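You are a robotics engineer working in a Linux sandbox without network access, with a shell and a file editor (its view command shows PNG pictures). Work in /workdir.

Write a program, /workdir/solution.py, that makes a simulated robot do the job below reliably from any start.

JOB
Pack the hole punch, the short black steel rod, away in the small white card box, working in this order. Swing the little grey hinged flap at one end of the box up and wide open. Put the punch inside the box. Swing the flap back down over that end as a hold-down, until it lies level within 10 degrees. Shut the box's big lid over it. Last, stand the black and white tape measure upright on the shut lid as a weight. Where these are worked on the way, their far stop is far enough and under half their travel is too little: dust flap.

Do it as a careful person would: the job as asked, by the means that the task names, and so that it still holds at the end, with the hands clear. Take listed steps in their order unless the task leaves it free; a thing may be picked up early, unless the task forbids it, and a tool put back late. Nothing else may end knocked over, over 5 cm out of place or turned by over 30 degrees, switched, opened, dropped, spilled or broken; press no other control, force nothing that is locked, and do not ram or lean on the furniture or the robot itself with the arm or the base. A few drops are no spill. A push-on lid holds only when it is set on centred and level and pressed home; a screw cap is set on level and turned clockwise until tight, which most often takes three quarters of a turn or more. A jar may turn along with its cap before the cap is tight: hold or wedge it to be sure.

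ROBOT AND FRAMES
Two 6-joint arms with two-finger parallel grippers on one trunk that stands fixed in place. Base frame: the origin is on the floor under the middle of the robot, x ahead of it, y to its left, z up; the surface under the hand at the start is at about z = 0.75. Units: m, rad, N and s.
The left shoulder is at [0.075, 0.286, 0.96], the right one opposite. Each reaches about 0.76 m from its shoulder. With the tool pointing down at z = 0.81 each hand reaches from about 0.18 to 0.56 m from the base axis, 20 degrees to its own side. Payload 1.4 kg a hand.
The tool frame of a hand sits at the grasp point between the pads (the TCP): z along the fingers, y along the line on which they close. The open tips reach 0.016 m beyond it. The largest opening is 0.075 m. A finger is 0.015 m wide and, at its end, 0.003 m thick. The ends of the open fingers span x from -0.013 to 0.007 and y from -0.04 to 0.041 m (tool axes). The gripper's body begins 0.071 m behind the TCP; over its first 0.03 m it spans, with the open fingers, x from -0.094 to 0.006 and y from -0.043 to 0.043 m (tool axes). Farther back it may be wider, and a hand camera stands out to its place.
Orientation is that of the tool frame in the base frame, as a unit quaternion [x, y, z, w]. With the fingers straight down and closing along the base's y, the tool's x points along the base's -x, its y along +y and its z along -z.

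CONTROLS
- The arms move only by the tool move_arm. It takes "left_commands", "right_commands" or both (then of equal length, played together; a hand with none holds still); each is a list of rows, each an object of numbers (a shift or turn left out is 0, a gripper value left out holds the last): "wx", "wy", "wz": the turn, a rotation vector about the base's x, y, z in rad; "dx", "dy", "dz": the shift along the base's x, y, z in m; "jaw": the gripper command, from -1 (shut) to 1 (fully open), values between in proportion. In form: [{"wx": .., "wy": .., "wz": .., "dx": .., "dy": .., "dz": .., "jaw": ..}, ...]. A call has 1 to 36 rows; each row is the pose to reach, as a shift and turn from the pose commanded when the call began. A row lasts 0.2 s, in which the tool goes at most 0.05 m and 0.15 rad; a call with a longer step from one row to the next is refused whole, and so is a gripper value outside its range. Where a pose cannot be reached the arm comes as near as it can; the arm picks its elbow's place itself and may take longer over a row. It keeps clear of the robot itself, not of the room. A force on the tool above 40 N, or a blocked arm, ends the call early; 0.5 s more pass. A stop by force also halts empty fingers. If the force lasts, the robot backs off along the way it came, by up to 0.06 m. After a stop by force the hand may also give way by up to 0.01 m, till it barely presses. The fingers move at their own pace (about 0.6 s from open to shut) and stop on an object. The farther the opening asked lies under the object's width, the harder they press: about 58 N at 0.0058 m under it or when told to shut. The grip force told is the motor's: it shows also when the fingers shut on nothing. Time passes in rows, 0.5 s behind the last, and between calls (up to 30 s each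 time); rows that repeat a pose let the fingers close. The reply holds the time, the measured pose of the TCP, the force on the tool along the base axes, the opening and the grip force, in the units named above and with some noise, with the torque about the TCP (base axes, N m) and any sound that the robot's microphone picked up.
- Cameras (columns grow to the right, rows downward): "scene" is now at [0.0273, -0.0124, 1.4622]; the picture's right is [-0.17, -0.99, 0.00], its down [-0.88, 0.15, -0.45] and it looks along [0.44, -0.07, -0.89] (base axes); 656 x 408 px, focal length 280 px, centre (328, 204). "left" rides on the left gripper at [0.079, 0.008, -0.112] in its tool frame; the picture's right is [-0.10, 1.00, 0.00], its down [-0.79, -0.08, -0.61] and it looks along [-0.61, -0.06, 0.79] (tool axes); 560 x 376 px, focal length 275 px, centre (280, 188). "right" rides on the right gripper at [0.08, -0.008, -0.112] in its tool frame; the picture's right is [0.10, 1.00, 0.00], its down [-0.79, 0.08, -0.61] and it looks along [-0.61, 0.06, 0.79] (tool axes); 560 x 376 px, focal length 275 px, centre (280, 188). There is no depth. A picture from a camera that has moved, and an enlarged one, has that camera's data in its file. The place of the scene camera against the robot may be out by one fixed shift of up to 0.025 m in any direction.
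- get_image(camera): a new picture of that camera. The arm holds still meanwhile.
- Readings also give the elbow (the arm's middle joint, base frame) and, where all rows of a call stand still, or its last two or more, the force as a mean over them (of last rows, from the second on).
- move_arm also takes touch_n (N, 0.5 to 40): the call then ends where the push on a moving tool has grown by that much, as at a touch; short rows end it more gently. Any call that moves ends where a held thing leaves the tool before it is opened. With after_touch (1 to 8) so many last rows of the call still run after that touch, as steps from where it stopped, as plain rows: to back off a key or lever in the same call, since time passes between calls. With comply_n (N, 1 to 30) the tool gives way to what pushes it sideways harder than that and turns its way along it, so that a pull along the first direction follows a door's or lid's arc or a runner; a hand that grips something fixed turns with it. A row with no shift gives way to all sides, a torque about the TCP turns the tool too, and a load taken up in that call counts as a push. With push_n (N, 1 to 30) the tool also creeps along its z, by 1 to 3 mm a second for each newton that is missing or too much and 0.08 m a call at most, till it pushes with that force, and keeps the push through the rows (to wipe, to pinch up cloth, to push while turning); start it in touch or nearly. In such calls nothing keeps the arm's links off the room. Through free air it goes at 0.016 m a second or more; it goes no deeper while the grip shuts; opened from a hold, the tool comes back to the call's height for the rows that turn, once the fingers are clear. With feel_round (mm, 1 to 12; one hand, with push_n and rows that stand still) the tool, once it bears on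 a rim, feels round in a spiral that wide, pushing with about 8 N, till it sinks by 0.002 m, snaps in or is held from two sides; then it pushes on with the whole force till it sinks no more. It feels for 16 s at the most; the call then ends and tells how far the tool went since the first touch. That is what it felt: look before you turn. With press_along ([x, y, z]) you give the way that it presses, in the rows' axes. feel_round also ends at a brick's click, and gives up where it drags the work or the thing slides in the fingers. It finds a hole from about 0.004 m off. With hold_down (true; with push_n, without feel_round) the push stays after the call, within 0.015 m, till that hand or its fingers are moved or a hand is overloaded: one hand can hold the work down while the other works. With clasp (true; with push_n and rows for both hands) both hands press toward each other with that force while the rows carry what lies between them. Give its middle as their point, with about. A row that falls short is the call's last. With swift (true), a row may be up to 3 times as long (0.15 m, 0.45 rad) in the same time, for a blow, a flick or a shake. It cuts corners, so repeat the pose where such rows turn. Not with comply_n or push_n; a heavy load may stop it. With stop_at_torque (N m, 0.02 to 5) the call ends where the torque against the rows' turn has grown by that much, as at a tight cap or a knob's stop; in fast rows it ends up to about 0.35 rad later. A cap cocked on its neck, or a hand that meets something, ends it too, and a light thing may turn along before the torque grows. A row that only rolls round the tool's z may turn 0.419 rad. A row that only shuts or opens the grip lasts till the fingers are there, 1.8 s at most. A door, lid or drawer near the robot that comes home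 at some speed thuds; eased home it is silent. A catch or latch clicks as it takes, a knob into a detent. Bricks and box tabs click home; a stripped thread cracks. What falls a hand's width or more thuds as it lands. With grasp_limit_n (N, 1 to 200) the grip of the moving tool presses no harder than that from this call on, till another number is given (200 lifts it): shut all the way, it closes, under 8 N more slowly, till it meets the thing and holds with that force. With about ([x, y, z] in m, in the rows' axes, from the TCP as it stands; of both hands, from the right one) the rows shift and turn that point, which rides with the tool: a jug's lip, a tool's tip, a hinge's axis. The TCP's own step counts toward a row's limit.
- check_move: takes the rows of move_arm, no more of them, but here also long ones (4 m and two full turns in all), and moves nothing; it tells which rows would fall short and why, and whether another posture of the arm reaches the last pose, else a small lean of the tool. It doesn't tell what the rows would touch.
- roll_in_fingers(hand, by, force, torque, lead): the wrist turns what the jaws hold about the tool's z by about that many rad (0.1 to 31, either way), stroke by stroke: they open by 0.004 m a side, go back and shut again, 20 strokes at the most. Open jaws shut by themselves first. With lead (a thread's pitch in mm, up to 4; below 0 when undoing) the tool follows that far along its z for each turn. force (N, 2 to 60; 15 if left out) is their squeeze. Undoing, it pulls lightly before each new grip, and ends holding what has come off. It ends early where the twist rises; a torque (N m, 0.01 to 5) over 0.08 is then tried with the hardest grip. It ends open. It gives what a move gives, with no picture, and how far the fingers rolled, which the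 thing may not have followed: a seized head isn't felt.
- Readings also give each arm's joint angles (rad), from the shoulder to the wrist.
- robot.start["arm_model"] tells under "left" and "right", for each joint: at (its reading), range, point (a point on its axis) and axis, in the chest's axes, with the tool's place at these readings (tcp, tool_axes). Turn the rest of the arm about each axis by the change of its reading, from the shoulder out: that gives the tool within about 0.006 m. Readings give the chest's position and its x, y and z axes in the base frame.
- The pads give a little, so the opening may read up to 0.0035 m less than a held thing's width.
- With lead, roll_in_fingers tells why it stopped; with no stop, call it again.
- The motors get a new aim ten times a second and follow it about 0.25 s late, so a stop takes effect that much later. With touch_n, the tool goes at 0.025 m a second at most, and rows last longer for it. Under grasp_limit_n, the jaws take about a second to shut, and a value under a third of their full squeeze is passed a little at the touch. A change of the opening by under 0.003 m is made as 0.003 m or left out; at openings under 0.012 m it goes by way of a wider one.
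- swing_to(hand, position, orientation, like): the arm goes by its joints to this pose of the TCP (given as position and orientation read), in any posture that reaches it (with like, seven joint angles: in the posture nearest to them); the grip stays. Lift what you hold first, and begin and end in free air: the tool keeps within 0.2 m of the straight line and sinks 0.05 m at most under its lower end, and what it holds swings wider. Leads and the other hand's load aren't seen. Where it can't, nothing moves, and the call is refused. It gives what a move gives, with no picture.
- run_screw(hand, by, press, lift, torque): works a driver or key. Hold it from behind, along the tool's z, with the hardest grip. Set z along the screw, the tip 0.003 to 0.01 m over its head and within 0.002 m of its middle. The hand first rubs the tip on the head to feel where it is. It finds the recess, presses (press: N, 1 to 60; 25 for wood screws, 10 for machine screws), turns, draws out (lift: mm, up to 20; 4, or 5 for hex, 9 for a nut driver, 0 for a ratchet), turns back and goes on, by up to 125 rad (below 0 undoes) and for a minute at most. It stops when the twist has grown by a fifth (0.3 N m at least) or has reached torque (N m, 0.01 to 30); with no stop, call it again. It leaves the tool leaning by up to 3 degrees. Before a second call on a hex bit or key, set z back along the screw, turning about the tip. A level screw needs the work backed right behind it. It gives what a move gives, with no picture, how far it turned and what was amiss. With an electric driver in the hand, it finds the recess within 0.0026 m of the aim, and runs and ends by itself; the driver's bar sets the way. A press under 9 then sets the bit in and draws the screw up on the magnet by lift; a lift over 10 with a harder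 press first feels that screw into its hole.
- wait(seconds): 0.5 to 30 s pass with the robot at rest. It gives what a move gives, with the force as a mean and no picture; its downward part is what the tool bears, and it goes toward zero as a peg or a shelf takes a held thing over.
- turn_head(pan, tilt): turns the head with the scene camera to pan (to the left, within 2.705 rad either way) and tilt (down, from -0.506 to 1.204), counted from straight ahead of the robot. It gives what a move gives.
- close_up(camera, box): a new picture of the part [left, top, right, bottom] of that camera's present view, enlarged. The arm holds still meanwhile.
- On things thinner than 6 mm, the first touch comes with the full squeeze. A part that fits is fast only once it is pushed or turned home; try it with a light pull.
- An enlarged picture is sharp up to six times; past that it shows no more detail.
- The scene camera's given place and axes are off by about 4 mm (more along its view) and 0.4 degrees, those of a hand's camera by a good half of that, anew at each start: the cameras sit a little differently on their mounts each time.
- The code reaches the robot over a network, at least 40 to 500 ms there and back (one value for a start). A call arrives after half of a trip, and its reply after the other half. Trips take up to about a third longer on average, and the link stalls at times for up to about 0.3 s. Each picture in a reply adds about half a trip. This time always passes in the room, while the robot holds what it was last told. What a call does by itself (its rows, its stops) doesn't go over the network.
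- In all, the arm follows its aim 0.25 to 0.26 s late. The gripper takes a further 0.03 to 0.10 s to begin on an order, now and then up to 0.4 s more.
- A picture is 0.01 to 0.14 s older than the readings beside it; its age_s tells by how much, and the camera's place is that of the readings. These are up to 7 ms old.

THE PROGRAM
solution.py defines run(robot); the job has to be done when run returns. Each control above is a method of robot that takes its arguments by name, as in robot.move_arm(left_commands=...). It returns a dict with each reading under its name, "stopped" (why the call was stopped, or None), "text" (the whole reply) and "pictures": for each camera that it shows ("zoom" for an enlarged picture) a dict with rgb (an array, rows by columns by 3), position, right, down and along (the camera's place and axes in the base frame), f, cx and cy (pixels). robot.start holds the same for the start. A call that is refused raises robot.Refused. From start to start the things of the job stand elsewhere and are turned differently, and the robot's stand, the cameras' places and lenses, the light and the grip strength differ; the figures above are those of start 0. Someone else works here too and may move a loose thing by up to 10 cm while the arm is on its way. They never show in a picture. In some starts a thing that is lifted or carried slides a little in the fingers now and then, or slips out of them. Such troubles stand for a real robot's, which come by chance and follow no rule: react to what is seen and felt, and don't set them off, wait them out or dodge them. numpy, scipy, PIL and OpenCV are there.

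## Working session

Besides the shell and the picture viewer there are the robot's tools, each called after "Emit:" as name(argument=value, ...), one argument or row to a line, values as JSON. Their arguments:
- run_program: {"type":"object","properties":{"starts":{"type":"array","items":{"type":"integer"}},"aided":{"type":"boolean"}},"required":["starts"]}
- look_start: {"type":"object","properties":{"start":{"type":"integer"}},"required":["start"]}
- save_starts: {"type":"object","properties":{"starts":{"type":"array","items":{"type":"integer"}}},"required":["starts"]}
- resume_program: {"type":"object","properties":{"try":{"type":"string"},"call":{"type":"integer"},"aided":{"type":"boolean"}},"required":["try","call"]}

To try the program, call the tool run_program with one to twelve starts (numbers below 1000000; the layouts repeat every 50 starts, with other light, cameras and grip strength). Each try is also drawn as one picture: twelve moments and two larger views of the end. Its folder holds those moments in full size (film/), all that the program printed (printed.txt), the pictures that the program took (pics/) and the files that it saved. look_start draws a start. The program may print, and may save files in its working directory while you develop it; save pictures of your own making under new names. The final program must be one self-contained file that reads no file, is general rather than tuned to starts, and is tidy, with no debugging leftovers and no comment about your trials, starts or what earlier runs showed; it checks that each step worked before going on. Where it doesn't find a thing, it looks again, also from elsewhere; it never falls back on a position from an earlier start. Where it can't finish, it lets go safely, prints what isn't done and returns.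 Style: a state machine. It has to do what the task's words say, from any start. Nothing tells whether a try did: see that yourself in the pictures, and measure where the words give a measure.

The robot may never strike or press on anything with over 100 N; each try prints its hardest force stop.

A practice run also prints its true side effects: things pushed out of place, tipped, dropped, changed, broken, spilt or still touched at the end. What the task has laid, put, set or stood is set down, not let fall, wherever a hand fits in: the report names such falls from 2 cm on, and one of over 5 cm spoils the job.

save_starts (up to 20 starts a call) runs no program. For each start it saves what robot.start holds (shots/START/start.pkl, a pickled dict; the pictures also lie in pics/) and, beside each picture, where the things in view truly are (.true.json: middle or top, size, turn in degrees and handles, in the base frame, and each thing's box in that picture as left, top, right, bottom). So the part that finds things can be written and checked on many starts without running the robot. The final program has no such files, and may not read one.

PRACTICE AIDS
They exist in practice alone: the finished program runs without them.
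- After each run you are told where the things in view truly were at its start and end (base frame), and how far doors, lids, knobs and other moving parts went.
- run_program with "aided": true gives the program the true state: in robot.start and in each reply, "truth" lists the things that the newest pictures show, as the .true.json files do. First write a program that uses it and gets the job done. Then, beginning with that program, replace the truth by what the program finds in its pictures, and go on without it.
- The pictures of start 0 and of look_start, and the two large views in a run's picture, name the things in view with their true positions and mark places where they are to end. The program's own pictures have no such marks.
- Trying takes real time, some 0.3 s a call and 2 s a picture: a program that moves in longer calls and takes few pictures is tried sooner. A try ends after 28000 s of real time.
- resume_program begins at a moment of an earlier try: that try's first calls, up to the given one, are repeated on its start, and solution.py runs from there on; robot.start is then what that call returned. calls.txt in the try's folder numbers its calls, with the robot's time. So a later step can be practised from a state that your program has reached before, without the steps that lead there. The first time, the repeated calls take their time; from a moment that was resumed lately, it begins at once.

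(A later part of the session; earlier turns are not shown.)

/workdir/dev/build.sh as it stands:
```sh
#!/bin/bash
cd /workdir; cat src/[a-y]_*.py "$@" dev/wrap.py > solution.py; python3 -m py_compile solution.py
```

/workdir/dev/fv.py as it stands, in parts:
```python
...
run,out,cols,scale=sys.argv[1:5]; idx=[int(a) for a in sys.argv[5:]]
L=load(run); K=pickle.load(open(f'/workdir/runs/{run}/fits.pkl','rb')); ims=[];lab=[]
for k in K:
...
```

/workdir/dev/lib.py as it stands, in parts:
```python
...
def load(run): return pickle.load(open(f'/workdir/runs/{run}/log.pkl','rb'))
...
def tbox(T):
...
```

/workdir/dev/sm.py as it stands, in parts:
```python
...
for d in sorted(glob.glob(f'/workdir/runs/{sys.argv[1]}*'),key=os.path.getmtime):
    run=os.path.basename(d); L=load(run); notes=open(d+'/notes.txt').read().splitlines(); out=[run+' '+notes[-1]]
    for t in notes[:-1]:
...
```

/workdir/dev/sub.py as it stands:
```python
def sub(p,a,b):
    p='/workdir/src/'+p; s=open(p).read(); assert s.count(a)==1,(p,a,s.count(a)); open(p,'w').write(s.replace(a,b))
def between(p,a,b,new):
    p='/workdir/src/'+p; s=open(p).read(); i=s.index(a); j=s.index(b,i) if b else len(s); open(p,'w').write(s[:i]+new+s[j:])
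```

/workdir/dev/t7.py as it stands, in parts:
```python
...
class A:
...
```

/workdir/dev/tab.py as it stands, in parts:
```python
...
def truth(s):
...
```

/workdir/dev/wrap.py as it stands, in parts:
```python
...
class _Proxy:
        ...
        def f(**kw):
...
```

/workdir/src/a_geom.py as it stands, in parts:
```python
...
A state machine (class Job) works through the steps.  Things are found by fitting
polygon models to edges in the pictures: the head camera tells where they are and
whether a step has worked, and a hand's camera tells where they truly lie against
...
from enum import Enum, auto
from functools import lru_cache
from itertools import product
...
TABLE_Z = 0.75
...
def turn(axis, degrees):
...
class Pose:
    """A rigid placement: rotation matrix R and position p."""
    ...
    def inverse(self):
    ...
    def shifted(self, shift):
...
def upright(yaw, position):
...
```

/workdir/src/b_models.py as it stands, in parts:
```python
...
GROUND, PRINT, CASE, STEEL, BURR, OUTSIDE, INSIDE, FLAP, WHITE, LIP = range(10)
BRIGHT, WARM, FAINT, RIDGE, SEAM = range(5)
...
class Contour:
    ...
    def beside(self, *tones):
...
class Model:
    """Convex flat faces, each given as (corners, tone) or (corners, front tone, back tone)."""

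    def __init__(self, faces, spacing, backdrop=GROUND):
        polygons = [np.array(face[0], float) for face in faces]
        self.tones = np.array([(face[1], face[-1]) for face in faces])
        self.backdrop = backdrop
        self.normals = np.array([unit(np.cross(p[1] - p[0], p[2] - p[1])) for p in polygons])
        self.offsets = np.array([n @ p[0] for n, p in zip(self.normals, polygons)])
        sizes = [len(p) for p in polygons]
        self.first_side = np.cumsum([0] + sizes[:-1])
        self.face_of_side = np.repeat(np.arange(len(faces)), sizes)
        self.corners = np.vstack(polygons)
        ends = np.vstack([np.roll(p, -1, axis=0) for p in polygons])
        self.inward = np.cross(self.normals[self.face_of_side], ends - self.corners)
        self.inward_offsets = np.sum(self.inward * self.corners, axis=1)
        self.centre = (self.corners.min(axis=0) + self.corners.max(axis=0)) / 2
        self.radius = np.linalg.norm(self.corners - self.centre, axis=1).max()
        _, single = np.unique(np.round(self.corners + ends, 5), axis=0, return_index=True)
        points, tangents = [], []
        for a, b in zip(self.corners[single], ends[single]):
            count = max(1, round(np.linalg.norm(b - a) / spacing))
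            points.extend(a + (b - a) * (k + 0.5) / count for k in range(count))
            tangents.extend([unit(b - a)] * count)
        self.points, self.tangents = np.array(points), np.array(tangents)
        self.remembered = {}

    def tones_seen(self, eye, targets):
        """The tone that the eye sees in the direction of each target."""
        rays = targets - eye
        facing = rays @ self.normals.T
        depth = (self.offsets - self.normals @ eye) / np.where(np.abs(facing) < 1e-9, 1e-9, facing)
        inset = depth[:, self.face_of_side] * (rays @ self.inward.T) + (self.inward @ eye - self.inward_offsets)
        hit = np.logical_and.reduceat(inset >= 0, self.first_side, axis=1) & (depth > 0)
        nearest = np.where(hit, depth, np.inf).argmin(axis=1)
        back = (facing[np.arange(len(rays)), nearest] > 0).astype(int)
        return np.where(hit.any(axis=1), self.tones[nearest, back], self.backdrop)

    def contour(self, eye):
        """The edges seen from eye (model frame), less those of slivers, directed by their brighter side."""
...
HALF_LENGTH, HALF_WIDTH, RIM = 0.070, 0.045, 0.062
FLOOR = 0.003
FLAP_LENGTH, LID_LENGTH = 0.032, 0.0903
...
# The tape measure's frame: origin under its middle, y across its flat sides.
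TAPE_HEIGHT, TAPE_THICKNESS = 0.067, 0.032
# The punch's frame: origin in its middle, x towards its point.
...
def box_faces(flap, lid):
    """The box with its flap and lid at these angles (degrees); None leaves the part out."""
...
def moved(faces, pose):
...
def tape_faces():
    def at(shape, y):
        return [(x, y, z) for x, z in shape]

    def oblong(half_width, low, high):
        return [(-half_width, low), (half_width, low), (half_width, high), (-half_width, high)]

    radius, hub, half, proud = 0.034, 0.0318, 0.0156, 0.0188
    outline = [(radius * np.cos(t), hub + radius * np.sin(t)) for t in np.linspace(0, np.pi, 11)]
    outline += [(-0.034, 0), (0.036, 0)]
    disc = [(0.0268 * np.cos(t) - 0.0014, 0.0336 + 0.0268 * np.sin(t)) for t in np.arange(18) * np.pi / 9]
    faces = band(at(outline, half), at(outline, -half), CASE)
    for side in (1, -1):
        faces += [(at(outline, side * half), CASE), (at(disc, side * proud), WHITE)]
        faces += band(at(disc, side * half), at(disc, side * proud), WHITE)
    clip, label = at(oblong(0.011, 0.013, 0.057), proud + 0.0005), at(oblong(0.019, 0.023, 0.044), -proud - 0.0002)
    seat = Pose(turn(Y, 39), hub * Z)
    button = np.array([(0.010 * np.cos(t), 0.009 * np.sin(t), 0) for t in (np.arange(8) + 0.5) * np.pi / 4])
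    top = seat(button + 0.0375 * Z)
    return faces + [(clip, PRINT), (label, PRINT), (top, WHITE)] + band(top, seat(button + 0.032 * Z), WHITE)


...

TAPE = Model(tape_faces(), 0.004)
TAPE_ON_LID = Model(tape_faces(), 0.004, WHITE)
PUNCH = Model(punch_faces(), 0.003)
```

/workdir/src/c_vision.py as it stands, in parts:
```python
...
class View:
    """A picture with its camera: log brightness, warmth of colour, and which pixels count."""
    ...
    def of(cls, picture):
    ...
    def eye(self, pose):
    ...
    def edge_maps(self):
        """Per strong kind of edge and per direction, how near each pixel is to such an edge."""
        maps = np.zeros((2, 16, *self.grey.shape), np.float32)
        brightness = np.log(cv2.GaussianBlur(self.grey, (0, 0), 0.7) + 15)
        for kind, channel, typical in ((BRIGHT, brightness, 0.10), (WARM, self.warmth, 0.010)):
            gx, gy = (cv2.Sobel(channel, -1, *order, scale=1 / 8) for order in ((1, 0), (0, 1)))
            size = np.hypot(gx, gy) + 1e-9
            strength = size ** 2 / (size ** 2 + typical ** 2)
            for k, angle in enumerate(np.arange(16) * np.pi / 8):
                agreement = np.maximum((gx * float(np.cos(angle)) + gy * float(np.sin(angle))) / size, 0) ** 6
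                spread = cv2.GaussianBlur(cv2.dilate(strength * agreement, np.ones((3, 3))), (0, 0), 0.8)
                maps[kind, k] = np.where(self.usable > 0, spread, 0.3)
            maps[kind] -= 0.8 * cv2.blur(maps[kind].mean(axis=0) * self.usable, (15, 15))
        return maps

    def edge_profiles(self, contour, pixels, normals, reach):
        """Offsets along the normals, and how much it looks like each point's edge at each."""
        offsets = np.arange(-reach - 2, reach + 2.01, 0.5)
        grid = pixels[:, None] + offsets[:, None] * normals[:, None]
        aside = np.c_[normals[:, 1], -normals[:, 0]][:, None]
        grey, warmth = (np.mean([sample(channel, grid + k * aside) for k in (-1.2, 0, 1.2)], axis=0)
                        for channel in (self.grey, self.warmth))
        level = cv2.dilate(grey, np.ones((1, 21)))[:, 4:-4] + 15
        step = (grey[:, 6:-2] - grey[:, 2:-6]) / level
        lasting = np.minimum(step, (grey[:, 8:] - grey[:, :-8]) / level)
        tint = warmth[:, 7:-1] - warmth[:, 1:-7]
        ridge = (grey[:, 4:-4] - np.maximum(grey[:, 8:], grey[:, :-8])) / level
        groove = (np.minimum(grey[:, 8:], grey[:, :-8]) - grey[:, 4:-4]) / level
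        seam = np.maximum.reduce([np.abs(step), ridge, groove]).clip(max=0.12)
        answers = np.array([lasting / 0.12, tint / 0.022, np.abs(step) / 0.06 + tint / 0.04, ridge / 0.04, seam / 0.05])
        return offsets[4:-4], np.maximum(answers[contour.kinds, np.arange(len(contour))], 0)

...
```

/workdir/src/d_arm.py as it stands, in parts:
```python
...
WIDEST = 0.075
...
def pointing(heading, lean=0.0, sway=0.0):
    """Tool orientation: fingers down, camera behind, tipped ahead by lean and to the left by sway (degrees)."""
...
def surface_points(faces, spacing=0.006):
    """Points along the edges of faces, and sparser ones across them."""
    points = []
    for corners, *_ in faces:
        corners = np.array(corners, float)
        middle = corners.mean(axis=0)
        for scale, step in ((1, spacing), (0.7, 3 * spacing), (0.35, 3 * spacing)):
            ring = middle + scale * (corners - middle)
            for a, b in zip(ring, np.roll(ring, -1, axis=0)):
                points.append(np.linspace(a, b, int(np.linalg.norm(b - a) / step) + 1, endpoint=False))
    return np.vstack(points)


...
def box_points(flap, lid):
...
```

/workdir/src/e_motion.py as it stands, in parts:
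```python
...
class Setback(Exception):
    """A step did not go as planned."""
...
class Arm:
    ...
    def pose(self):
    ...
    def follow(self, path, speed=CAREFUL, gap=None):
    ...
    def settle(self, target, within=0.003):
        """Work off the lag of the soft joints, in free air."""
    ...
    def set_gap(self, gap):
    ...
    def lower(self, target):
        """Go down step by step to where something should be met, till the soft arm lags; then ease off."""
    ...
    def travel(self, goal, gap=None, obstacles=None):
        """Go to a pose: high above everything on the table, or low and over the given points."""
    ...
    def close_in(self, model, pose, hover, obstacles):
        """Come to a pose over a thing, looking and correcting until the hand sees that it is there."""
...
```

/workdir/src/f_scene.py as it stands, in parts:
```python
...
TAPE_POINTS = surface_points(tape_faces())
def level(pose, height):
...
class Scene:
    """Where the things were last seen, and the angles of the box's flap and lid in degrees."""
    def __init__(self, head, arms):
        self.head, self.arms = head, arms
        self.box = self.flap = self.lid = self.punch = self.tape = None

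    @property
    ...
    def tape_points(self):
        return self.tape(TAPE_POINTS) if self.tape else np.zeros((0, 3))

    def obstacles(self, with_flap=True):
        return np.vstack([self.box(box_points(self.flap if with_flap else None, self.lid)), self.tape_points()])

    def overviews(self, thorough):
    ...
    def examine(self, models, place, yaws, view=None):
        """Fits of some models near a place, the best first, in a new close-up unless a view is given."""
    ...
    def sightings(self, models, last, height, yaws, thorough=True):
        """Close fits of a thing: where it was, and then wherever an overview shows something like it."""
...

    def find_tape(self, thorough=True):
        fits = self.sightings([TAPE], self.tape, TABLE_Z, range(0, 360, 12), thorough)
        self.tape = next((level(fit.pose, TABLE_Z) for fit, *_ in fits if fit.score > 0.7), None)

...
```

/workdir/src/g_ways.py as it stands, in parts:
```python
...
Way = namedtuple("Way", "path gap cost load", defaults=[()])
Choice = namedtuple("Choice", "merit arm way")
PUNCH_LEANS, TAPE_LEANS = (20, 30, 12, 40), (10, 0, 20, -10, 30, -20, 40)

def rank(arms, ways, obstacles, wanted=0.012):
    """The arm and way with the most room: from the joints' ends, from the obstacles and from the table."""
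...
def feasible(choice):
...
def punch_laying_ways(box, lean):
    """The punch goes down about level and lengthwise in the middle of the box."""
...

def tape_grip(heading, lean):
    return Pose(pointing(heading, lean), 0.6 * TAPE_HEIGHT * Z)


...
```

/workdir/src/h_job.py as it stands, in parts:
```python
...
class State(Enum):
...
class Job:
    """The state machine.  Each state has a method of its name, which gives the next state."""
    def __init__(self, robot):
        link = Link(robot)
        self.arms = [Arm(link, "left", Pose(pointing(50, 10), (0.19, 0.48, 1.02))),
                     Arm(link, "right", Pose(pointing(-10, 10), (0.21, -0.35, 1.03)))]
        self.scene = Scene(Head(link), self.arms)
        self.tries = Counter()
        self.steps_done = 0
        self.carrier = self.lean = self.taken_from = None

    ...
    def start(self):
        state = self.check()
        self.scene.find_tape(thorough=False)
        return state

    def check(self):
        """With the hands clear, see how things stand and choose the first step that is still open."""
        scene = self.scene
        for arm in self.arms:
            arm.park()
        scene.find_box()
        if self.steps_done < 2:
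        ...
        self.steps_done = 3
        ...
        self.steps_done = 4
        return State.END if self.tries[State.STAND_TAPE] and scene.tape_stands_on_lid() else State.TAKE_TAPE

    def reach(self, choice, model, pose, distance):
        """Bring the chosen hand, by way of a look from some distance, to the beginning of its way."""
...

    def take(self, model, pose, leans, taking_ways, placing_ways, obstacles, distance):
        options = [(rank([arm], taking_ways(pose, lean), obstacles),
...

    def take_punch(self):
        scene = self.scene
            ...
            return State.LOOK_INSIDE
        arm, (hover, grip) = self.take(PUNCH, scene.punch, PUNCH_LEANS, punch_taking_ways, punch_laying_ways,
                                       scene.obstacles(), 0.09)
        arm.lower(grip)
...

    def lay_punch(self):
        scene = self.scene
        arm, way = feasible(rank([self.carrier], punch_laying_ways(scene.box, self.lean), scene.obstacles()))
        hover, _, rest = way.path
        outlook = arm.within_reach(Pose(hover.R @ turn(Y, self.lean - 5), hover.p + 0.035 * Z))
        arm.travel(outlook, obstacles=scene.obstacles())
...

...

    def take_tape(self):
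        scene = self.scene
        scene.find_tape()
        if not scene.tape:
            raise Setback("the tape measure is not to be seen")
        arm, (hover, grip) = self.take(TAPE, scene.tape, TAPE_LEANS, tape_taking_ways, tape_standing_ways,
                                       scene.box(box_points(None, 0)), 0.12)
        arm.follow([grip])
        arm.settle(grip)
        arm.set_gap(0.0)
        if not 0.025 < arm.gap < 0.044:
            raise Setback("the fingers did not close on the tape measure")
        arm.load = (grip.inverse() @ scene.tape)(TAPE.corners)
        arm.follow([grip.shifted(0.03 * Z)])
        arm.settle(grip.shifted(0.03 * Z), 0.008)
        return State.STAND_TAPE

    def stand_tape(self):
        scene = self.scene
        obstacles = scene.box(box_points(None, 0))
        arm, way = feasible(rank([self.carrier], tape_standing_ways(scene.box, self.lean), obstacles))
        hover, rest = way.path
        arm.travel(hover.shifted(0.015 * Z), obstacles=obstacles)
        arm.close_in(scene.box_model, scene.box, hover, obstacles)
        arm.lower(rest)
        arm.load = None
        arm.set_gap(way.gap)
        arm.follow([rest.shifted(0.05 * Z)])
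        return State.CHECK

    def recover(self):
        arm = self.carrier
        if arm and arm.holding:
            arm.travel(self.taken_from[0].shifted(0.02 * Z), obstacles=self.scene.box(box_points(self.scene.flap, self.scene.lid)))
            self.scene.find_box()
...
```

View /workdir/dev/a.png

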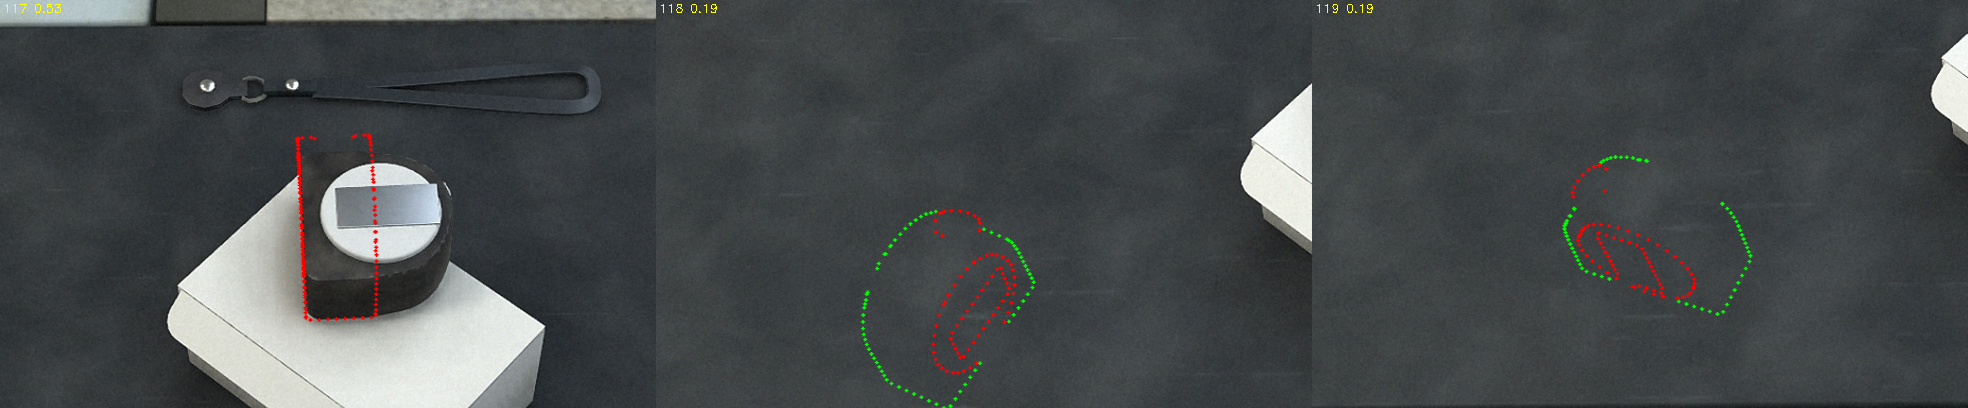

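```bash
cd /workdir/dev; python3 - <<'E'
from sub import *
sub('b_models.py','''TAPE = Model(tape_faces(), 0.004)
TAPE_ON_LID = Model(tape_faces(), 0.004, WHITE)
''','''# The tape measure on its foot, on either side and on either end: models, with its pose over the spot under its hub.
RESTS = [Pose(R, height * Z - R @ HUB) for R, height in
         ((np.eye(3), HUB[2]), (turn(X, 90), 0.016), (turn(X, -90), 0.016), (turn(Y, 90), 0.035), (turn(Y, -90), 0.034))]
TAPES = {Model(moved(tape_faces(), rest), 0.004): rest for rest in RESTS}
STANDING_TAPE = next(iter(TAPES))
''')
sub('b_models.py','TAPE_HEIGHT, TAPE_THICKNESS = 0.067, 0.032','HUB = 0.0318 * Z')
sub('b_models.py','FLOOR = 0.003','FLOOR, LID_TOP = 0.003, 0.065')
sub('b_models.py','radius, hub, half, proud = 0.034, 0.0318, 0.0156, 0.0188','radius, half, proud = 0.034, 0.0156, 0.0188')
sub('b_models.py','hub + radius','HUB[2] + radius')
sub('b_models.py','hub * Z)','HUB)')
sub('c_vision.py','''        answers = np.array([lasting / 0.12, tint / 0.022, np.abs(step) / 0.06 + tint / 0.04, ridge / 0.04, seam / 0.05])
''','''        answers = np.array([lasting / 0.12, np.maximum(tint / 0.022, -lasting / 0.1 - 1.5),
                            np.abs(step) / 0.06 + tint / 0.04, ridge / 0.04, seam / 0.05])
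''')
sub('c_vision.py','''            maps[kind] -= 0.8 * cv2.blur(maps[kind].mean(axis=0) * self.usable, (15, 15))
''','''            maps[kind] -= 0.8 * cv2.blur(maps[kind].mean(axis=0) * self.usable, (15, 15))
        maps[WARM] = np.maximum(maps[WARM], 2 * np.roll(maps[BRIGHT], 8, axis=0) - 0.9)
''')
sub('f_scene.py','''        self.box = self.flap = self.lid = self.punch = self.tape = None
''','''        self.box = self.flap = self.lid = self.punch = self.tape = self.tape_model = None
''')
sub('f_scene.py','return self.tape(TAPE_POINTS) if','return (self.tape @ TAPES[self.tape_model])(TAPE_POINTS) if')
between('f_scene.py','    def find_tape',None,'''    def find_tape(self, handled, thorough):
        """Once the tape measure has been handled, it may be on the lid, and on any of its faces."""
        models, yaws = list(TAPES) if handled else [STANDING_TAPE], range(0, 360, 12)
        on_lid = (self.examine(models, self.box((x, 0, LID_TOP)), yaws) for x in (0, -0.045, 0.045) if handled)
        on_table = self.sightings(models, self.tape, TABLE_Z, yaws, thorough)
        self.tape = None
        for fits, height in ((on_lid, TABLE_Z + LID_TOP), (on_table, TABLE_Z)):
            for fit, *_ in fits:
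                if fit.score > 0.68:
                    self.tape, self.tape_model = level(fit.pose, height), fit.model
                    print('  TAPE', models.index(fit.model), self.tape.p.round(3), round(self.tape.yaw), round(fit.score, 2))
                    return

    @property
    def tape_stands_on_lid(self):
        return (self.tape is not None and self.tape_model is STANDING_TAPE
                and (np.abs(self.box.inverse()(self.tape.p) - LID_TOP * Z) < (0.045, 0.025, 0.01)).all())

''')
between('g_ways.py','def tape_grip',None,'''def tape_grips(rest):
    """Tool poses in the tape measure's frame that come from above both as it rests now and when it stands."""
    across_sides = abs(rest.R[2, 1]) < 0.5
    place = HUB + rest.R[2] * (0.008 if across_sides else 0.005)
    grips = [Pose(pointing(heading, lean), place) for lean, heading in
             product(TAPE_LEANS, (0, 180) if across_sides else (90, 270))]
    return [grip for grip in grips if (rest @ grip).R[2, 2] < -0.55]


def tape_taking_ways(tape, grip):
    """The open fingers come over the tape measure from its round top."""
    for gap, sway in product((WIDEST, 0.06), (0, 8, -8, 16, -16)) if abs(grip.R[1, 1]) > 0.5 else [(WIDEST, 0)]:
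        hold = tape @ Pose(turn(X, sway) @ grip.R, grip.p)
        yield Way([hold.shifted(0.033 * tape.R @ Z + 0.028 * Z), hold], gap, abs(sway) / 25 + 10 * (WIDEST - gap))


def tape_setting_ways(box, spot, rest, grip):
    """The tape measure is stood on the lid; failing that, it is stood on a spot, or laid there with its top nearer."""
    for yaw in range(0, 360, 15):
        stood, laid = upright(yaw, spot), upright(yaw, spot) @ rest
        for tape, cost in ((upright(yaw, box(LID_TOP * Z)), 0), (stood, 0.5), (laid, 0.8 + 0.15 * laid.R[0, 2])):
            hold = tape @ grip
            yield Way([hold.shifted(0.025 * Z), hold], WIDEST, cost + 0.02 * (1 - hold.R[1, 1]))
''')
sub('g_ways.py','(10, 0, 20, -10, 30, -20, 40)','(10, 0, 20, -10, 30, -20, 40, -40, -34, 57, 64, -65, -80, 90)')
sub('h_job.py','self.scene.find_tape(thorough=False)','self.scene.find_tape(handled=False, thorough=False)')
sub('h_job.py','''        return State.END if self.tries[State.STAND_TAPE] and scene.tape_stands_on_lid() else State.TAKE_TAPE
''','''        scene.find_tape(handled=self.tries[State.TAKE_TAPE] > 0, thorough=True)
        return State.END if scene.tape_stands_on_lid else State.TAKE_TAPE
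''')
between('h_job.py','    def take(self','    def take_punch','''    def reach_load(self, model, pose, holds, taking_ways, obstacles, distance):
        """Reach for a thing with the hand and the hold that serve best both to take it and to put it down."""
        options = [(rank([arm], taking_ways(hold), obstacles), rank([arm], self.putting_ways(hold), obstacles), hold)
                   for hold, arm in product(holds, self.arms)]
        taking, _, self.hold = max(options, key=lambda option: np.ceil(10 * min(option[0].merit, option[1].merit)))
        self.carrier, self.taken_from = self.reach(taking, model, pose, distance)
        return self.carrier, self.taken_from

    def putting_ways(self, hold):
        scene = self.scene
        if self.steps_done < 2:
            return punch_laying_ways(scene.box, hold)
        spot = scene.tape.p if scene.tape.p[2] < TABLE_Z + RIM else scene.box(LID_TOP * Z)
        return tape_setting_ways(scene.box, spot, TAPES[scene.tape_model], hold)

''')
sub('h_job.py','''self.take(PUNCH, scene.punch, PUNCH_LEANS, punch_taking_ways, punch_laying_ways,
                                       scene.obstacles(), 0.09)''','''self.reach_load(PUNCH, scene.punch, PUNCH_LEANS, partial(punch_taking_ways, scene.punch),
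                                             scene.obstacles(), 0.09)''')
sub('h_job.py','punch_laying_ways(scene.box, self.lean)','self.putting_ways(self.hold)')
sub('h_job.py','turn(Y, self.lean - 5)','turn(Y, self.hold - 5)')
sub('h_job.py','self.carrier = self.lean =','self.carrier = self.hold =')
between('h_job.py','    def take_tape','    def recover','''    def take_tape(self):
        scene = self.scene
        if not scene.tape:
            raise Setback("the tape measure is not to be seen")
        rest = TAPES[scene.tape_model]
        arm, (hover, grip) = self.reach_load(scene.tape_model, scene.tape, tape_grips(rest),
                                             partial(tape_taking_ways, scene.tape @ rest), scene.box_points(), 0.12)
        arm.follow([grip])
        arm.settle(grip)
        arm.set_gap(0.0)
        width = 0.032 if abs(self.hold.R[1, 1]) > 0.5 else 0.068
        if abs(arm.gap - width) > 0.006:
            raise Setback("the fingers did not close on the tape measure")
        arm.load = (grip.inverse() @ scene.tape)(scene.tape_model.corners)
        arm.follow([grip.shifted(0.03 * Z)])
        arm.settle(grip.shifted(0.03 * Z), 0.008)
        return State.STAND_TAPE

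    def stand_tape(self):
        scene = self.scene
        arm, way = feasible(rank([self.carrier], self.putting_ways(self.hold), scene.box_points()))
        print('  way', arm.side, round(way.cost, 2), round(way.cost, 2))
        hover, rest = way.path
        tape = rest @ self.hold.inverse()
        arm.travel(hover.shifted(0.01 * Z), obstacles=scene.box_points())
        if tape.p[2] > TABLE_Z + RIM:
            arm.close_in(scene.box_model, scene.box, hover, scene.box_points())
        arm.lower(rest)
        arm.load = None
        arm.set_gap(way.gap)
        arm.follow([rest.shifted(0.033 * tape.R @ Z + 0.02 * Z)])
        return State.CHECK

''')
sub('h_job.py','self.scene.box(box_points(self.scene.flap, self.scene.lid))','self.scene.box_points()')
sub('f_scene.py','''    def obstacles(self, with_flap=True):
        return np.vstack([self.box(box_points(self.flap if with_flap else None, self.lid)), self.tape_points()])
''','''    def box_points(self, with_flap=True):
        return self.box(box_points(self.flap if with_flap else None, self.lid))

    def obstacles(self, with_flap=True):
        return np.vstack([self.box_points(with_flap), self.tape_points()])
''')
sub('a_geom.py','import lru_cache','import lru_cache, partial')
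E
cd ..; cat > dev/t9.py <<'E'
from lib import *
from multiprocessing import Pool
class H: pass
def one(d):
    run=os.path.basename(d); L=load(run); K=pickle.load(open(d+'/fits.pkl','rb')); notes=open(d+'/notes.txt').read().splitlines(); out=[]
    idx=[int(t[1:t.index(']')]) for t in notes if ' onlid' in t][:1]
    j=[n for n,t in enumerate(notes) if 'STATE TAKE_TAPE' in t]
    if j: t=notes[j[0]+1]; idx.append(int(t[1:t.index(']')]))
    if run=='013_start25': idx+=[118,121,122,123,124,125,126]
    for i in idx:
        k=[k for k in K if k['i']==i][0]; v=View.of(L[i][2]['pictures']['zoom']); v.camera=Pose(*k['cam'])
        sc=Scene(None,None); sc.box=1; t0=time.time()
        F=sc.examine(list(TAPES),k['pose'][1],range(0,360,12),v); o=[f for f in F if f.model is not F[0].model]
        out.append(f"{list(TAPES).index(F[0].model)} {F[0].score:.2f}({k['score']:.2f}) d{np.linalg.norm(F[0].pose.p-k['pose'][1])*1000:.0f} o{o[0].score if o else 0:.2f}")
    return run+' '+' | '.join(out)
_p=print
def print(*a,**k): pass
for r in Pool(2).map(one,sorted(glob.glob('runs/01[23]*'))): _p(r)
E
time python3 dev/t9.py
```

```text
multiprocessing.pool.RemoteTraceback: 
"""
Traceback (most recent call last):
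  File "/workdir/dev/t9.py", line 13, in one
    F=sc.examine(list(TAPES),k['pose'][1],range(0,360,12),v); o=[f for f in F if f.model is not F[0].model]
  File "/workdir/src/f_scene.py", line 126, in examine
    print('  examine', fits[0].pose.p.round(3), round(fits[0].pose.yaw), round(fits[0].score, 2), keep=(fits[0], None, None))
    ~~~~~^^^^^^^^^^^^^^^^^^^^^^^^^^^^^^^^^^^^^^^^^^^^^^^^^^^^^^^^^^^^^^^^^^^^^^^^^^^^^^^^^^^^^^^^^^^^^^^^^^^^^^^^^^^^^^^^^^^^
TypeError: print() got an unexpected keyword argument 'keep'
"""

The above exception was the direct cause of the following exception:

Traceback (most recent call last):
  File "/workdir/dev/t9.py", line 18, in <module>
    for r in Pool(2).map(one,sorted(glob.glob('runs/01[23]*'))): _p(r)
             ~~~~~~~~~~~^^^^^^^^^^^^^^^^^^^^^^^^^^^^^^^^^^^^^^^
TypeError: print() got an unexpected keyword argument 'keep'

real	0m2.545s
user	0m4.038s
sys	0m0.278s
```

```bash
cd /workdir; cat >> dev/lib.py <<'E'
import builtins
def print(*a,keep=None,**k):
    if keep is None: builtins.print(*a,**k)
E
time python3 dev/t9.py
```

```text
012_start13 0 0.88(0.79) d0 o0.78 | 0 0.91(0.91) d0 o0.82
012_start15 0 0.82(0.89) d2 o0.79 | 0 0.93(0.91) d0 o0.85
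012_start16 0 0.85(0.86) d2 o0.82 | 0 0.90(0.89) d3 o0.75
012_start2 4 0.80(0.92) d3 o0.78 | 0 0.89(0.86) d3 o0.77
012_start27 0 0.90(0.81) d0 o0.80 | 0 0.81(0.80) d3 o0.68
012_start3 0 0.87(0.86) d0 o0.80 | 0 0.90(0.87) d2 o0.66
012_start33 
012_start4 0 0.87(0.82) d4 o0.82 | 0 0.91(0.89) d2 o0.78
013_start17 0 0.83(0.80) d3 o0.80 | 0 0.89(0.88) d2 o0.76
013_start18 0 0.85(0.73) d0 o0.85 | 0 0.91(0.91) d0 o0.90
013_start19 4 0.79(0.94) d3 o0.73 | 0 0.92(0.88) d2 o0.62
013_start20 0 0.88(0.79) d3 o0.81 | 0 0.95(0.95) d0 o0.84
013_start21 0 0.80(0.83) d3 o0.80 | 0 0.94(0.90) d1 o0.87
013_start22 0 0.84(0.88) d2 o0.83 | 0 0.90(0.89) d3 o0.75
013_start23 4 0.80(0.81) d2 o0.79 | 0 0.91(0.90) d1 o0.75
013_start24 0 0.79(0.67) d1 o0.80 | 0 0.90(0.87) d1 o0.71
013_start25 1 0.84(0.53) d18 o0.77 | 0 0.95(0.94) d0 o0.88 | 1 0.07(0.19) d109 o0.08 | 4 0.52(0.45) d39 o0.51 | 2 0.52(0.47) d32 o0.49 | 2 0.51(0.42) d85 o0.49 | 2 0.54(0.33) d5 o0.50 | 3 0.52(0.51) d1 o0.45 | 0 0.51(0.47) d5 o0.46
013_start28 0 0.90(0.82) d3 o0.82 | 0 0.93(0.94) d2 o0.93
013_start29 0 0.78(0.83) d5 o0.79 | 0 0.92(0.88) d0 o0.90
013_start33 0 0.75(0.94) d5 o0.80 | 0 0.95(0.93) d2 o0.80
real	0m11.628s
user	0m19.310s
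sys	0m0.374s
```

```bash
cd /workdir/dev; python3 - <<'E'
from sub import *
between('b_models.py','# The tape measure on its foot','TAPES =','''# The tape measure on its foot and on either side: models, each with its pose over the spot under its hub.
RESTS = [Pose(R, height * Z - R @ HUB) for R, height in ((np.eye(3), HUB[2]), (turn(X, 90), 0.016), (turn(X, -90), 0.016))]
''')
sub('b_models.py',', spacing, backdrop=GROUND)',', spacing)')
sub('b_models.py','        self.backdrop = backdrop\n','')
sub('b_models.py','self.backdrop)','GROUND)')
sub('f_scene.py','if fit.score > 0.68:','if self.shows_tape(fit):')
sub('f_scene.py','''    @property
    def tape_stands_on_lid''','''    def shows_tape(self, fit):
        """Whether the picture bears out a fit of the tape measure, given the box before, behind or under it."""
        place = self.box.inverse() @ fit.pose @ TAPES[fit.model]
        both = Model(moved(tape_faces(), place) + box_faces(self.flap, self.lid), 0.004)
        support = fit.view.support(both.contour(fit.view.eye(self.box)).beside(CASE), self.box, 2)
        print('  shows', round(support.sum() / max(len(support), 50), 2), len(support))
        return support.sum() > 0.72 * max(len(support), 50)

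    @property
    def tape_stands_on_lid''')
E
cd ..; python3 - <<'E'
s=open('dev/t9.py').read()
s=s.replace("        out.append(f\"{list","""        t=[t for t in notes if ' BOX' in t and int(t[1:t.index(']')])<i][-1]; import re; w=re.findall(r'-?\\d+\\.?\\d*',t); sc.box=upright(float(w[4]),list(map(float,w[1:4]))); sc.lid=0
        import io,contextlib; b=io.StringIO()
        with contextlib.redirect_stdout(b): sc.shows_tape(F[0])
        out.append(b.getvalue()[8:-1]+f\" {list""").replace("d{np.linalg.norm(F[0].pose.p-k['pose'][1])*1000:.0f} ","").replace("({k['score']:.2f})","")
open('dev/t9.py','w').write(s)
E
python3 dev/t9.py; grep -B1 "way left" runs/013_start25/notes.txt | tail -11
cat > dev/t10.py <<'E'
from t7 import *
st=pickle.load(open(f'/workdir/shots/25/start.pkl','rb')); T=truth(25); arms=[A(st,'left'),A(st,'right')]; box=tbox(T); ob=box(box_points(None,0))
for p in ((0.496,-0.019,0.815),(0.45,0.25,0.75),(0.35,0.35,0.75),(0.52,0.13,0.75)):
    o=[]
    for yaw in range(0,360,30):
        rest=RESTS[1]; place=upright(yaw,p); spot=place.p if p[2]<0.8 else box(LID_TOP*Z)
        R=[(rank([a],tape_taking_ways(place@rest,g),ob),rank([a],tape_setting_ways(box,spot,rest,g),ob),g) for g in tape_grips(rest) for a in arms]
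        a,b,g=max(R,key=lambda r:np.ceil(10*min(r[0].merit,r[1].merit)))
        t=(place@rest).R[:,2]
        o.append(f'{np.degrees(np.arctan2(t[1],t[0])):.0f}:{a.arm.side[0]}{a.merit:.1f}/{b.merit:.1f}')
    print(p,*o)
E
python3 dev/t10.py
```

```text
012_start13 0.94 74 0 0.88 o0.29 | 0.89 81 0 0.91 o0.28
012_start15 0.96 159 0 0.82 o0.26 | 0.91 80 0 0.93 o0.37
012_start16 0.9 102 0 0.85 o0.34 | 0.92 147 0 0.90 o0.56
012_start2 0.97 157 0 0.78 o0.32 | 0.9 104 0 0.89 o0.40
012_start27 0.94 71 0 0.90 o0.22 | 0.83 141 0 0.81 o0.42
012_start3 0.96 114 0 0.87 o0.37 | 0.89 138 0 0.90 o0.57
012_start33 
012_start4 0.95 107 0 0.87 o0.32 | 0.93 132 0 0.91 o0.39
013_start17 0.95 86 0 0.83 o0.35 | 0.92 122 0 0.89 o0.38
013_start18 0.91 111 0 0.85 o0.22 | 0.92 106 0 0.91 o0.34
013_start19 0.96 157 0 0.73 o0.34 | 0.9 123 0 0.92 o0.33
013_start20 0.95 93 0 0.88 o0.29 | 0.94 85 0 0.95 o0.27
013_start21 0.95 120 0 0.80 o0.32 | 0.93 107 0 0.94 o0.39
013_start22 0.96 92 0 0.84 o0.35 | 0.93 133 0 0.90 o0.44
013_start23 0.95 120 0 0.79 o0.27 | 0.89 113 0 0.91 o0.39
013_start24 0.95 114 0 0.79 o0.32 | 0.9 154 0 0.90 o0.44
013_start25 0.88 115 1 0.84 o0.77 | 0.93 77 0 0.95 o0.42 | 0.1 9 1 0.09 o0.06 | 0.57 127 2 0.48 o0.45 | 0.62 125 2 0.52 o0.46 | 0.6 124 2 0.51 o0.45 | 0.52 77 2 0.54 o0.50 | 0.7 159 0 0.52 o0.33 | 0.68 160 0 0.51 o0.36
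013_start28 0.96 95 0 0.90 o0.28 | 0.92 138 0 0.93 o0.29
013_start29 0.92 155 0 0.78 o0.38 | 0.91 108 0 0.92 o0.35
013_start33 0.95 154 0 0.75 o0.34 | 0.94 143 0 0.95 o0.45
[145]   examine [0.318 0.406 0.75 ] 0 0.72
[145]   way left 1.0 0.0
--
[181]   examine [0.318 0.405 0.75 ] 0 0.72
[181]   way left 1.0 0.0
--
[216]   examine [0.33  0.472 0.75 ] 79 0.86
[216]   way left 1.0 0.0
--
[251]   examine [0.318 0.406 0.75 ] 0 0.7
[251]   way left 1.0 0.0
(0.496, -0.019, 0.815) -90:r0.8/1.0 -60:r-1.3/1.0 -30:r-1.3/0.2 -0:l-1.3/0.1 30:l-1.3/-1.0 60:l-1.3/1.0 90:l1.0/1.0 120:l0.7/1.0 150:l0.8/1.0 180:l1.0/1.0 -150:l1.0/1.0 -120:r0.8/1.0
(0.45, 0.25, 0.75) -90:l1.0/1.0 -60:l1.0/0.2 -30:l1.0/0.2 -0:l1.0/0.2 30:l1.0/0.2 60:l1.0/1.0 90:l1.0/1.0 120:l1.0/0.3 150:l1.0/0.3 180:l1.0/0.3 -150:l1.0/0.3 -120:l1.0/1.0
(0.35, 0.35, 0.75) -90:l1.0/1.0 -60:l1.0/1.0 -30:l1.0/1.0 -0:l1.0/1.0 30:l1.0/1.0 60:l1.0/1.0 90:l1.0/1.0 120:l1.0/1.0 150:l1.0/0.3 180:l1.0/0.3 -150:l1.0/0.3 -120:l0.7/1.0
(0.52, 0.13, 0.75) -90:l0.3/0.3 -60:r-1.3/1.0 -30:r-1.3/1.0 -0:l-1.3/0.2 30:l-1.3/0.2 60:l0.9/0.3 90:l1.0/1.0 120:l1.0/0.3 150:l1.0/0.3 180:l0.9/0.3 -150:l1.0/0.3 -120:l0.8/0.3
```

```bash
cd /workdir/dev; python3 - <<'E'
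from sub import *
between('f_scene.py','        support = fit.view.support(both','    @property\n    def tape_stands','''        contour = both.contour(fit.view.eye(self.box)).beside(CASE)
        print('  shows', round(fit.view.support(contour, self.box, 2).sum() / max(len(contour), 50), 2), round(fit.score, 2))
        return fit.score > 0.58 and fit.view.support(contour, self.box, 2).sum() > 0.73 * max(len(contour), 50)

''')
sub('g_ways.py','-65, -80, 90)','-50, -65, -80, 90, -105, -125)')
E
cd ..; python3 dev/t10.py; python3 - <<'E'
import pickle
L=pickle.load(open('/workdir/runs/013_start25/log.pkl','rb'))
open('/workdir/dev/res.py','w').write(f'''
def run(robot):
    robot.start.setdefault("arm_model", {L[0][2]["arm_model"]!r})
    robot.start.setdefault("chest position", {L[0][2]["chest position"]!r})
    job = Job(robot); job.steps_done = 2; job.tries[State.TAKE_TAPE] = 1
    job.start = job.check
    job.run()
''')
E
dev/build.sh dev/res.py
```

```text
(0.496, -0.019, 0.815) -90:r0.8/1.0 -60:r-1.3/1.0 -30:r0.3/0.2 -0:l-1.3/0.1 30:l0.7/0.1 60:l-1.3/1.0 90:l1.0/1.0 120:l0.7/1.0 150:l0.8/1.0 180:l1.0/1.0 -150:l1.0/1.0 -120:r0.8/1.0
(0.45, 0.25, 0.75) -90:l1.0/1.0 -60:l1.0/0.2 -30:l1.0/0.2 -0:l1.0/0.2 30:l1.0/0.2 60:l1.0/1.0 90:l1.0/1.0 120:l1.0/1.0 150:l1.0/1.0 180:l1.0/1.0 -150:l1.0/1.0 -120:l1.0/1.0
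(0.35, 0.35, 0.75) -90:l1.0/1.0 -60:l1.0/1.0 -30:l1.0/1.0 -0:l1.0/1.0 30:l1.0/1.0 60:l1.0/1.0 90:l1.0/1.0 120:l1.0/1.0 150:l1.0/1.0 180:l0.6/1.0 -150:l0.8/1.0 -120:l1.0/1.0
(0.52, 0.13, 0.75) -90:l0.3/0.3 -60:r-1.3/1.0 -30:r-1.3/1.0 -0:l-1.3/0.2 30:l-1.2/0.2 60:l0.9/0.3 90:l1.0/1.0 120:l1.0/1.0 150:l1.0/1.0 180:l0.9/0.3 -150:l0.6/1.0 -120:l0.8/0.3
```

Emit:
resume_program(
  try="013_start25",
  call=114,
  aided=true,
)

```text
start 25: the program ran to its end; ended at 239 s after 37 calls; force stops 0; side effects: none; picture: runs/014_start25/film.png
truly, at the start (base frame, m): dust flap middle [0.43, -0.06, 0.812], turned to -0.0 degrees (shut -5.0, open 130.0); hole punch middle [0.482, -0.228, 0.756], turned 0.0 degrees; small white box top [0.463, -0.017, 0.753], turned -130.0 degrees; box lid middle [0.512, -0.058, 0.86], turned to 110.0 degrees (shut 0.0, open 150.0); tape measure middle [0.463, 0.188, 0.783], turned 10.0 degrees; small box middle [0.463, -0.017, 0.781], turned -130.0 degrees; marking pen middle [0.413, 0.4, 0.755], turned -90.0 degrees
truly, at the end (base frame, m): dust flap middle [0.435, -0.054, 0.811], turned to -5.0 degrees (shut -5.0, open 130.0); hole punch middle [0.469, -0.013, 0.76], turned -45.0 degrees; small white box top [0.469, -0.011, 0.753], turned -131.0 degrees; box lid middle [0.463, -0.007, 0.813], turned to -0.0 degrees (shut 0.0, open 150.0); tape measure middle [0.472, -0.006, 0.849], turned -167.0 degrees; small box middle [0.469, -0.011, 0.781], turned -131.0 degrees; marking pen middle [0.413, 0.4, 0.755], turned -90.0 degrees
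truly, parts that move: dust flap turns from -5 (shut) to 130 (open) degrees: -0 at the start, -5 to 127.4 on the way, -5 at the end; box lid turns from 0 (shut) to 150 (open) degrees: 110 at the start, -0 to 110.1 on the way, -0 at the end; strap end turns from -70 (shut) to 70 (open) degrees: 0 at the start, 0 to 0 on the way, 0 at the end; pouch mouth turns from 0 (shut) to 26 (open) degrees: -0 at the start, -0 to -0 on the way, -0 at the end
```

```bash
cd /workdir; python3 dev/tl.py 014_start25 | grep -v "lower\|examine" | cut -c1-170 | awk 'NR<24 || NR>33'; python3 - <<'E'
import cv2,glob,sys
sys.path.insert(0,'dev'); from mont import mont
F=sorted(glob.glob('runs/014_start25/film/*')); print([f.split('/')[-1] for f in F])
im=cv2.imread('runs/014_start25/film.png'); print(im.shape); cv2.imwrite('dev/m1.png',cv2.resize(im,None,fx=0.8,fy=0.8,interpolation=cv2.INTER_AREA))
E
```

```text
0 start  box=([0.469,-0.012,0.781],-131.0,0) flap=-5.0 lid=-0.0 punch=([0.469,-0.013,0.76],-45.0,88) measure=([0.496,-0.019,0.831],3.0,90)
   [0]  STATE START
   [3]   BOX [0.467 0.001 0.75 ] -130.3 flap None lid 0 0.9 0.7704
   [5]   shows 0.88 0.86
   [5]   TAPE 1 [ 0.497 -0.007  0.815] 1 0.86
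   [5]  STATE TAKE_TAPE
   [5]   way right 0.87 0.0
6 r t203.3 n18 [0.501,-0.102,0.914] e[2,-2,7] F[1,0,1] g75.1/0  
   [7]   align right [ -9.1 -14.6  -1.9] [-0.2  5.3  0.3] 0.83 1.0
8 r t205.7 n4 [0.501,-0.055,0.87] e[2,-1,8] F[2,-1,2] g75.1/0  
   [9]   align right [-0.6 -0.8  0.6] [ 0.  -0.   0.1] 0.8 1.0
10 r t207.6 n1 [0.5,-0.055,0.87] e[2,0,7] F[1,1,1] g75.1/0  
11 r t208.3 n1 [0.499,-0.055,0.864] e[2,-1,7] F[4,0,2] g75.1/0  
12 r t209.7 n4 [0.496,-0.022,0.836] e[0,-1,6] F[2,-2,1] g75.1/0  
13 r t211.3 n4 [0.496,-0.022,0.835] e[0,0,6] F[-5,-2,0] g71.7/54   measure=([0.495,-0.019,0.831],3.0,90)
14 r t212.5 n3 [0.488,-0.027,0.84] e[-8,-6,-19] F[-6,-3,-4] g71.7/54   measure=([0.486,-0.025,0.835],3.0,88)
15 r t213.5 n2 [0.497,-0.024,0.863] e[-5,-6,-13] F[-9,-4,-4] g71.7/54   measure=([0.495,-0.021,0.858],2.0,88)
   [15]  STATE STAND_TAPE
   [15]   way right 0.01 0.01
16 r t218.9 n24 [0.467,-0.015,0.884] e[-3,-1,-9] F[-6,-1,-2] g71.7/54   measure=([0.456,-0.001,0.883],-158.0,7)
17 r t219.7 n1 [0.47,-0.016,0.883] e[-3,-1,-9] F[-1,1,-3] g71.7/54   measure=([0.46,-0.001,0.882],-163.0,6)
   [18]   align right [11.2 -3.5  4.9] [ 0.3 -0.2 -2.3] 0.97 0.48
19 r t221.1 n1 [0.479,-0.022,0.878] e[-5,-4,-9] F[-8,-2,-2] g71.7/54   measure=([0.469,-0.008,0.877],-166.0,6)
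30 r t229.8 n1 [0.482,-0.02,0.85] e[-2,-2,1] F[-1,0,1] g71.7/54   box=([0.469,-0.011,0.781],-131.0,0) measure=([0.473,-0.006,0.85],-166.0,6)
31 r t230.5 n1 [0.483,-0.019,0.849] e[-1,-1,4] F[-7,-1,2] g71.7/54   measure=([0.473,-0.005,0.85],-166.0,5)
32 r t231.3 n1 [0.483,-0.018,0.85] e[-1,0,0] F[0,0,1] g71.7/54  
33 r t232.7 n4 [0.483,-0.018,0.848] e[-1,0,-1] F[-3,0,0] g75.1/0   measure=([0.473,-0.006,0.849],-167.0,1)
34 r t234.1 n4 [0.482,-0.019,0.892] e[-2,-1,-10] F[2,0,-2] g75.1/0   measure=([0.472,-0.006,0.849],-167.0,1)
   [34]  STATE CHECK
35 r t237.7 n15 [0.23,-0.365,1.034] e[4,0,1] F[3,0,2] g75.1/0  
   [36]   BOX [0.467 0.001 0.75 ] -130.4 flap None lid 0 0.93 0.7503
   [37]   shows 0.94 0.82
   [37]   TAPE 0 [0.471 0.007 0.815] -166 0.82
['00_0s.png', '01_21s.png', '02_34s.png', '03_51s.png', '04_78s.png', '05_97s.png', '06_110s.png', '07_135s.png', '08_160s.png', '09_191s.png', '10_203s.png', '11_239s.png']
(1000, 1280, 3)
```

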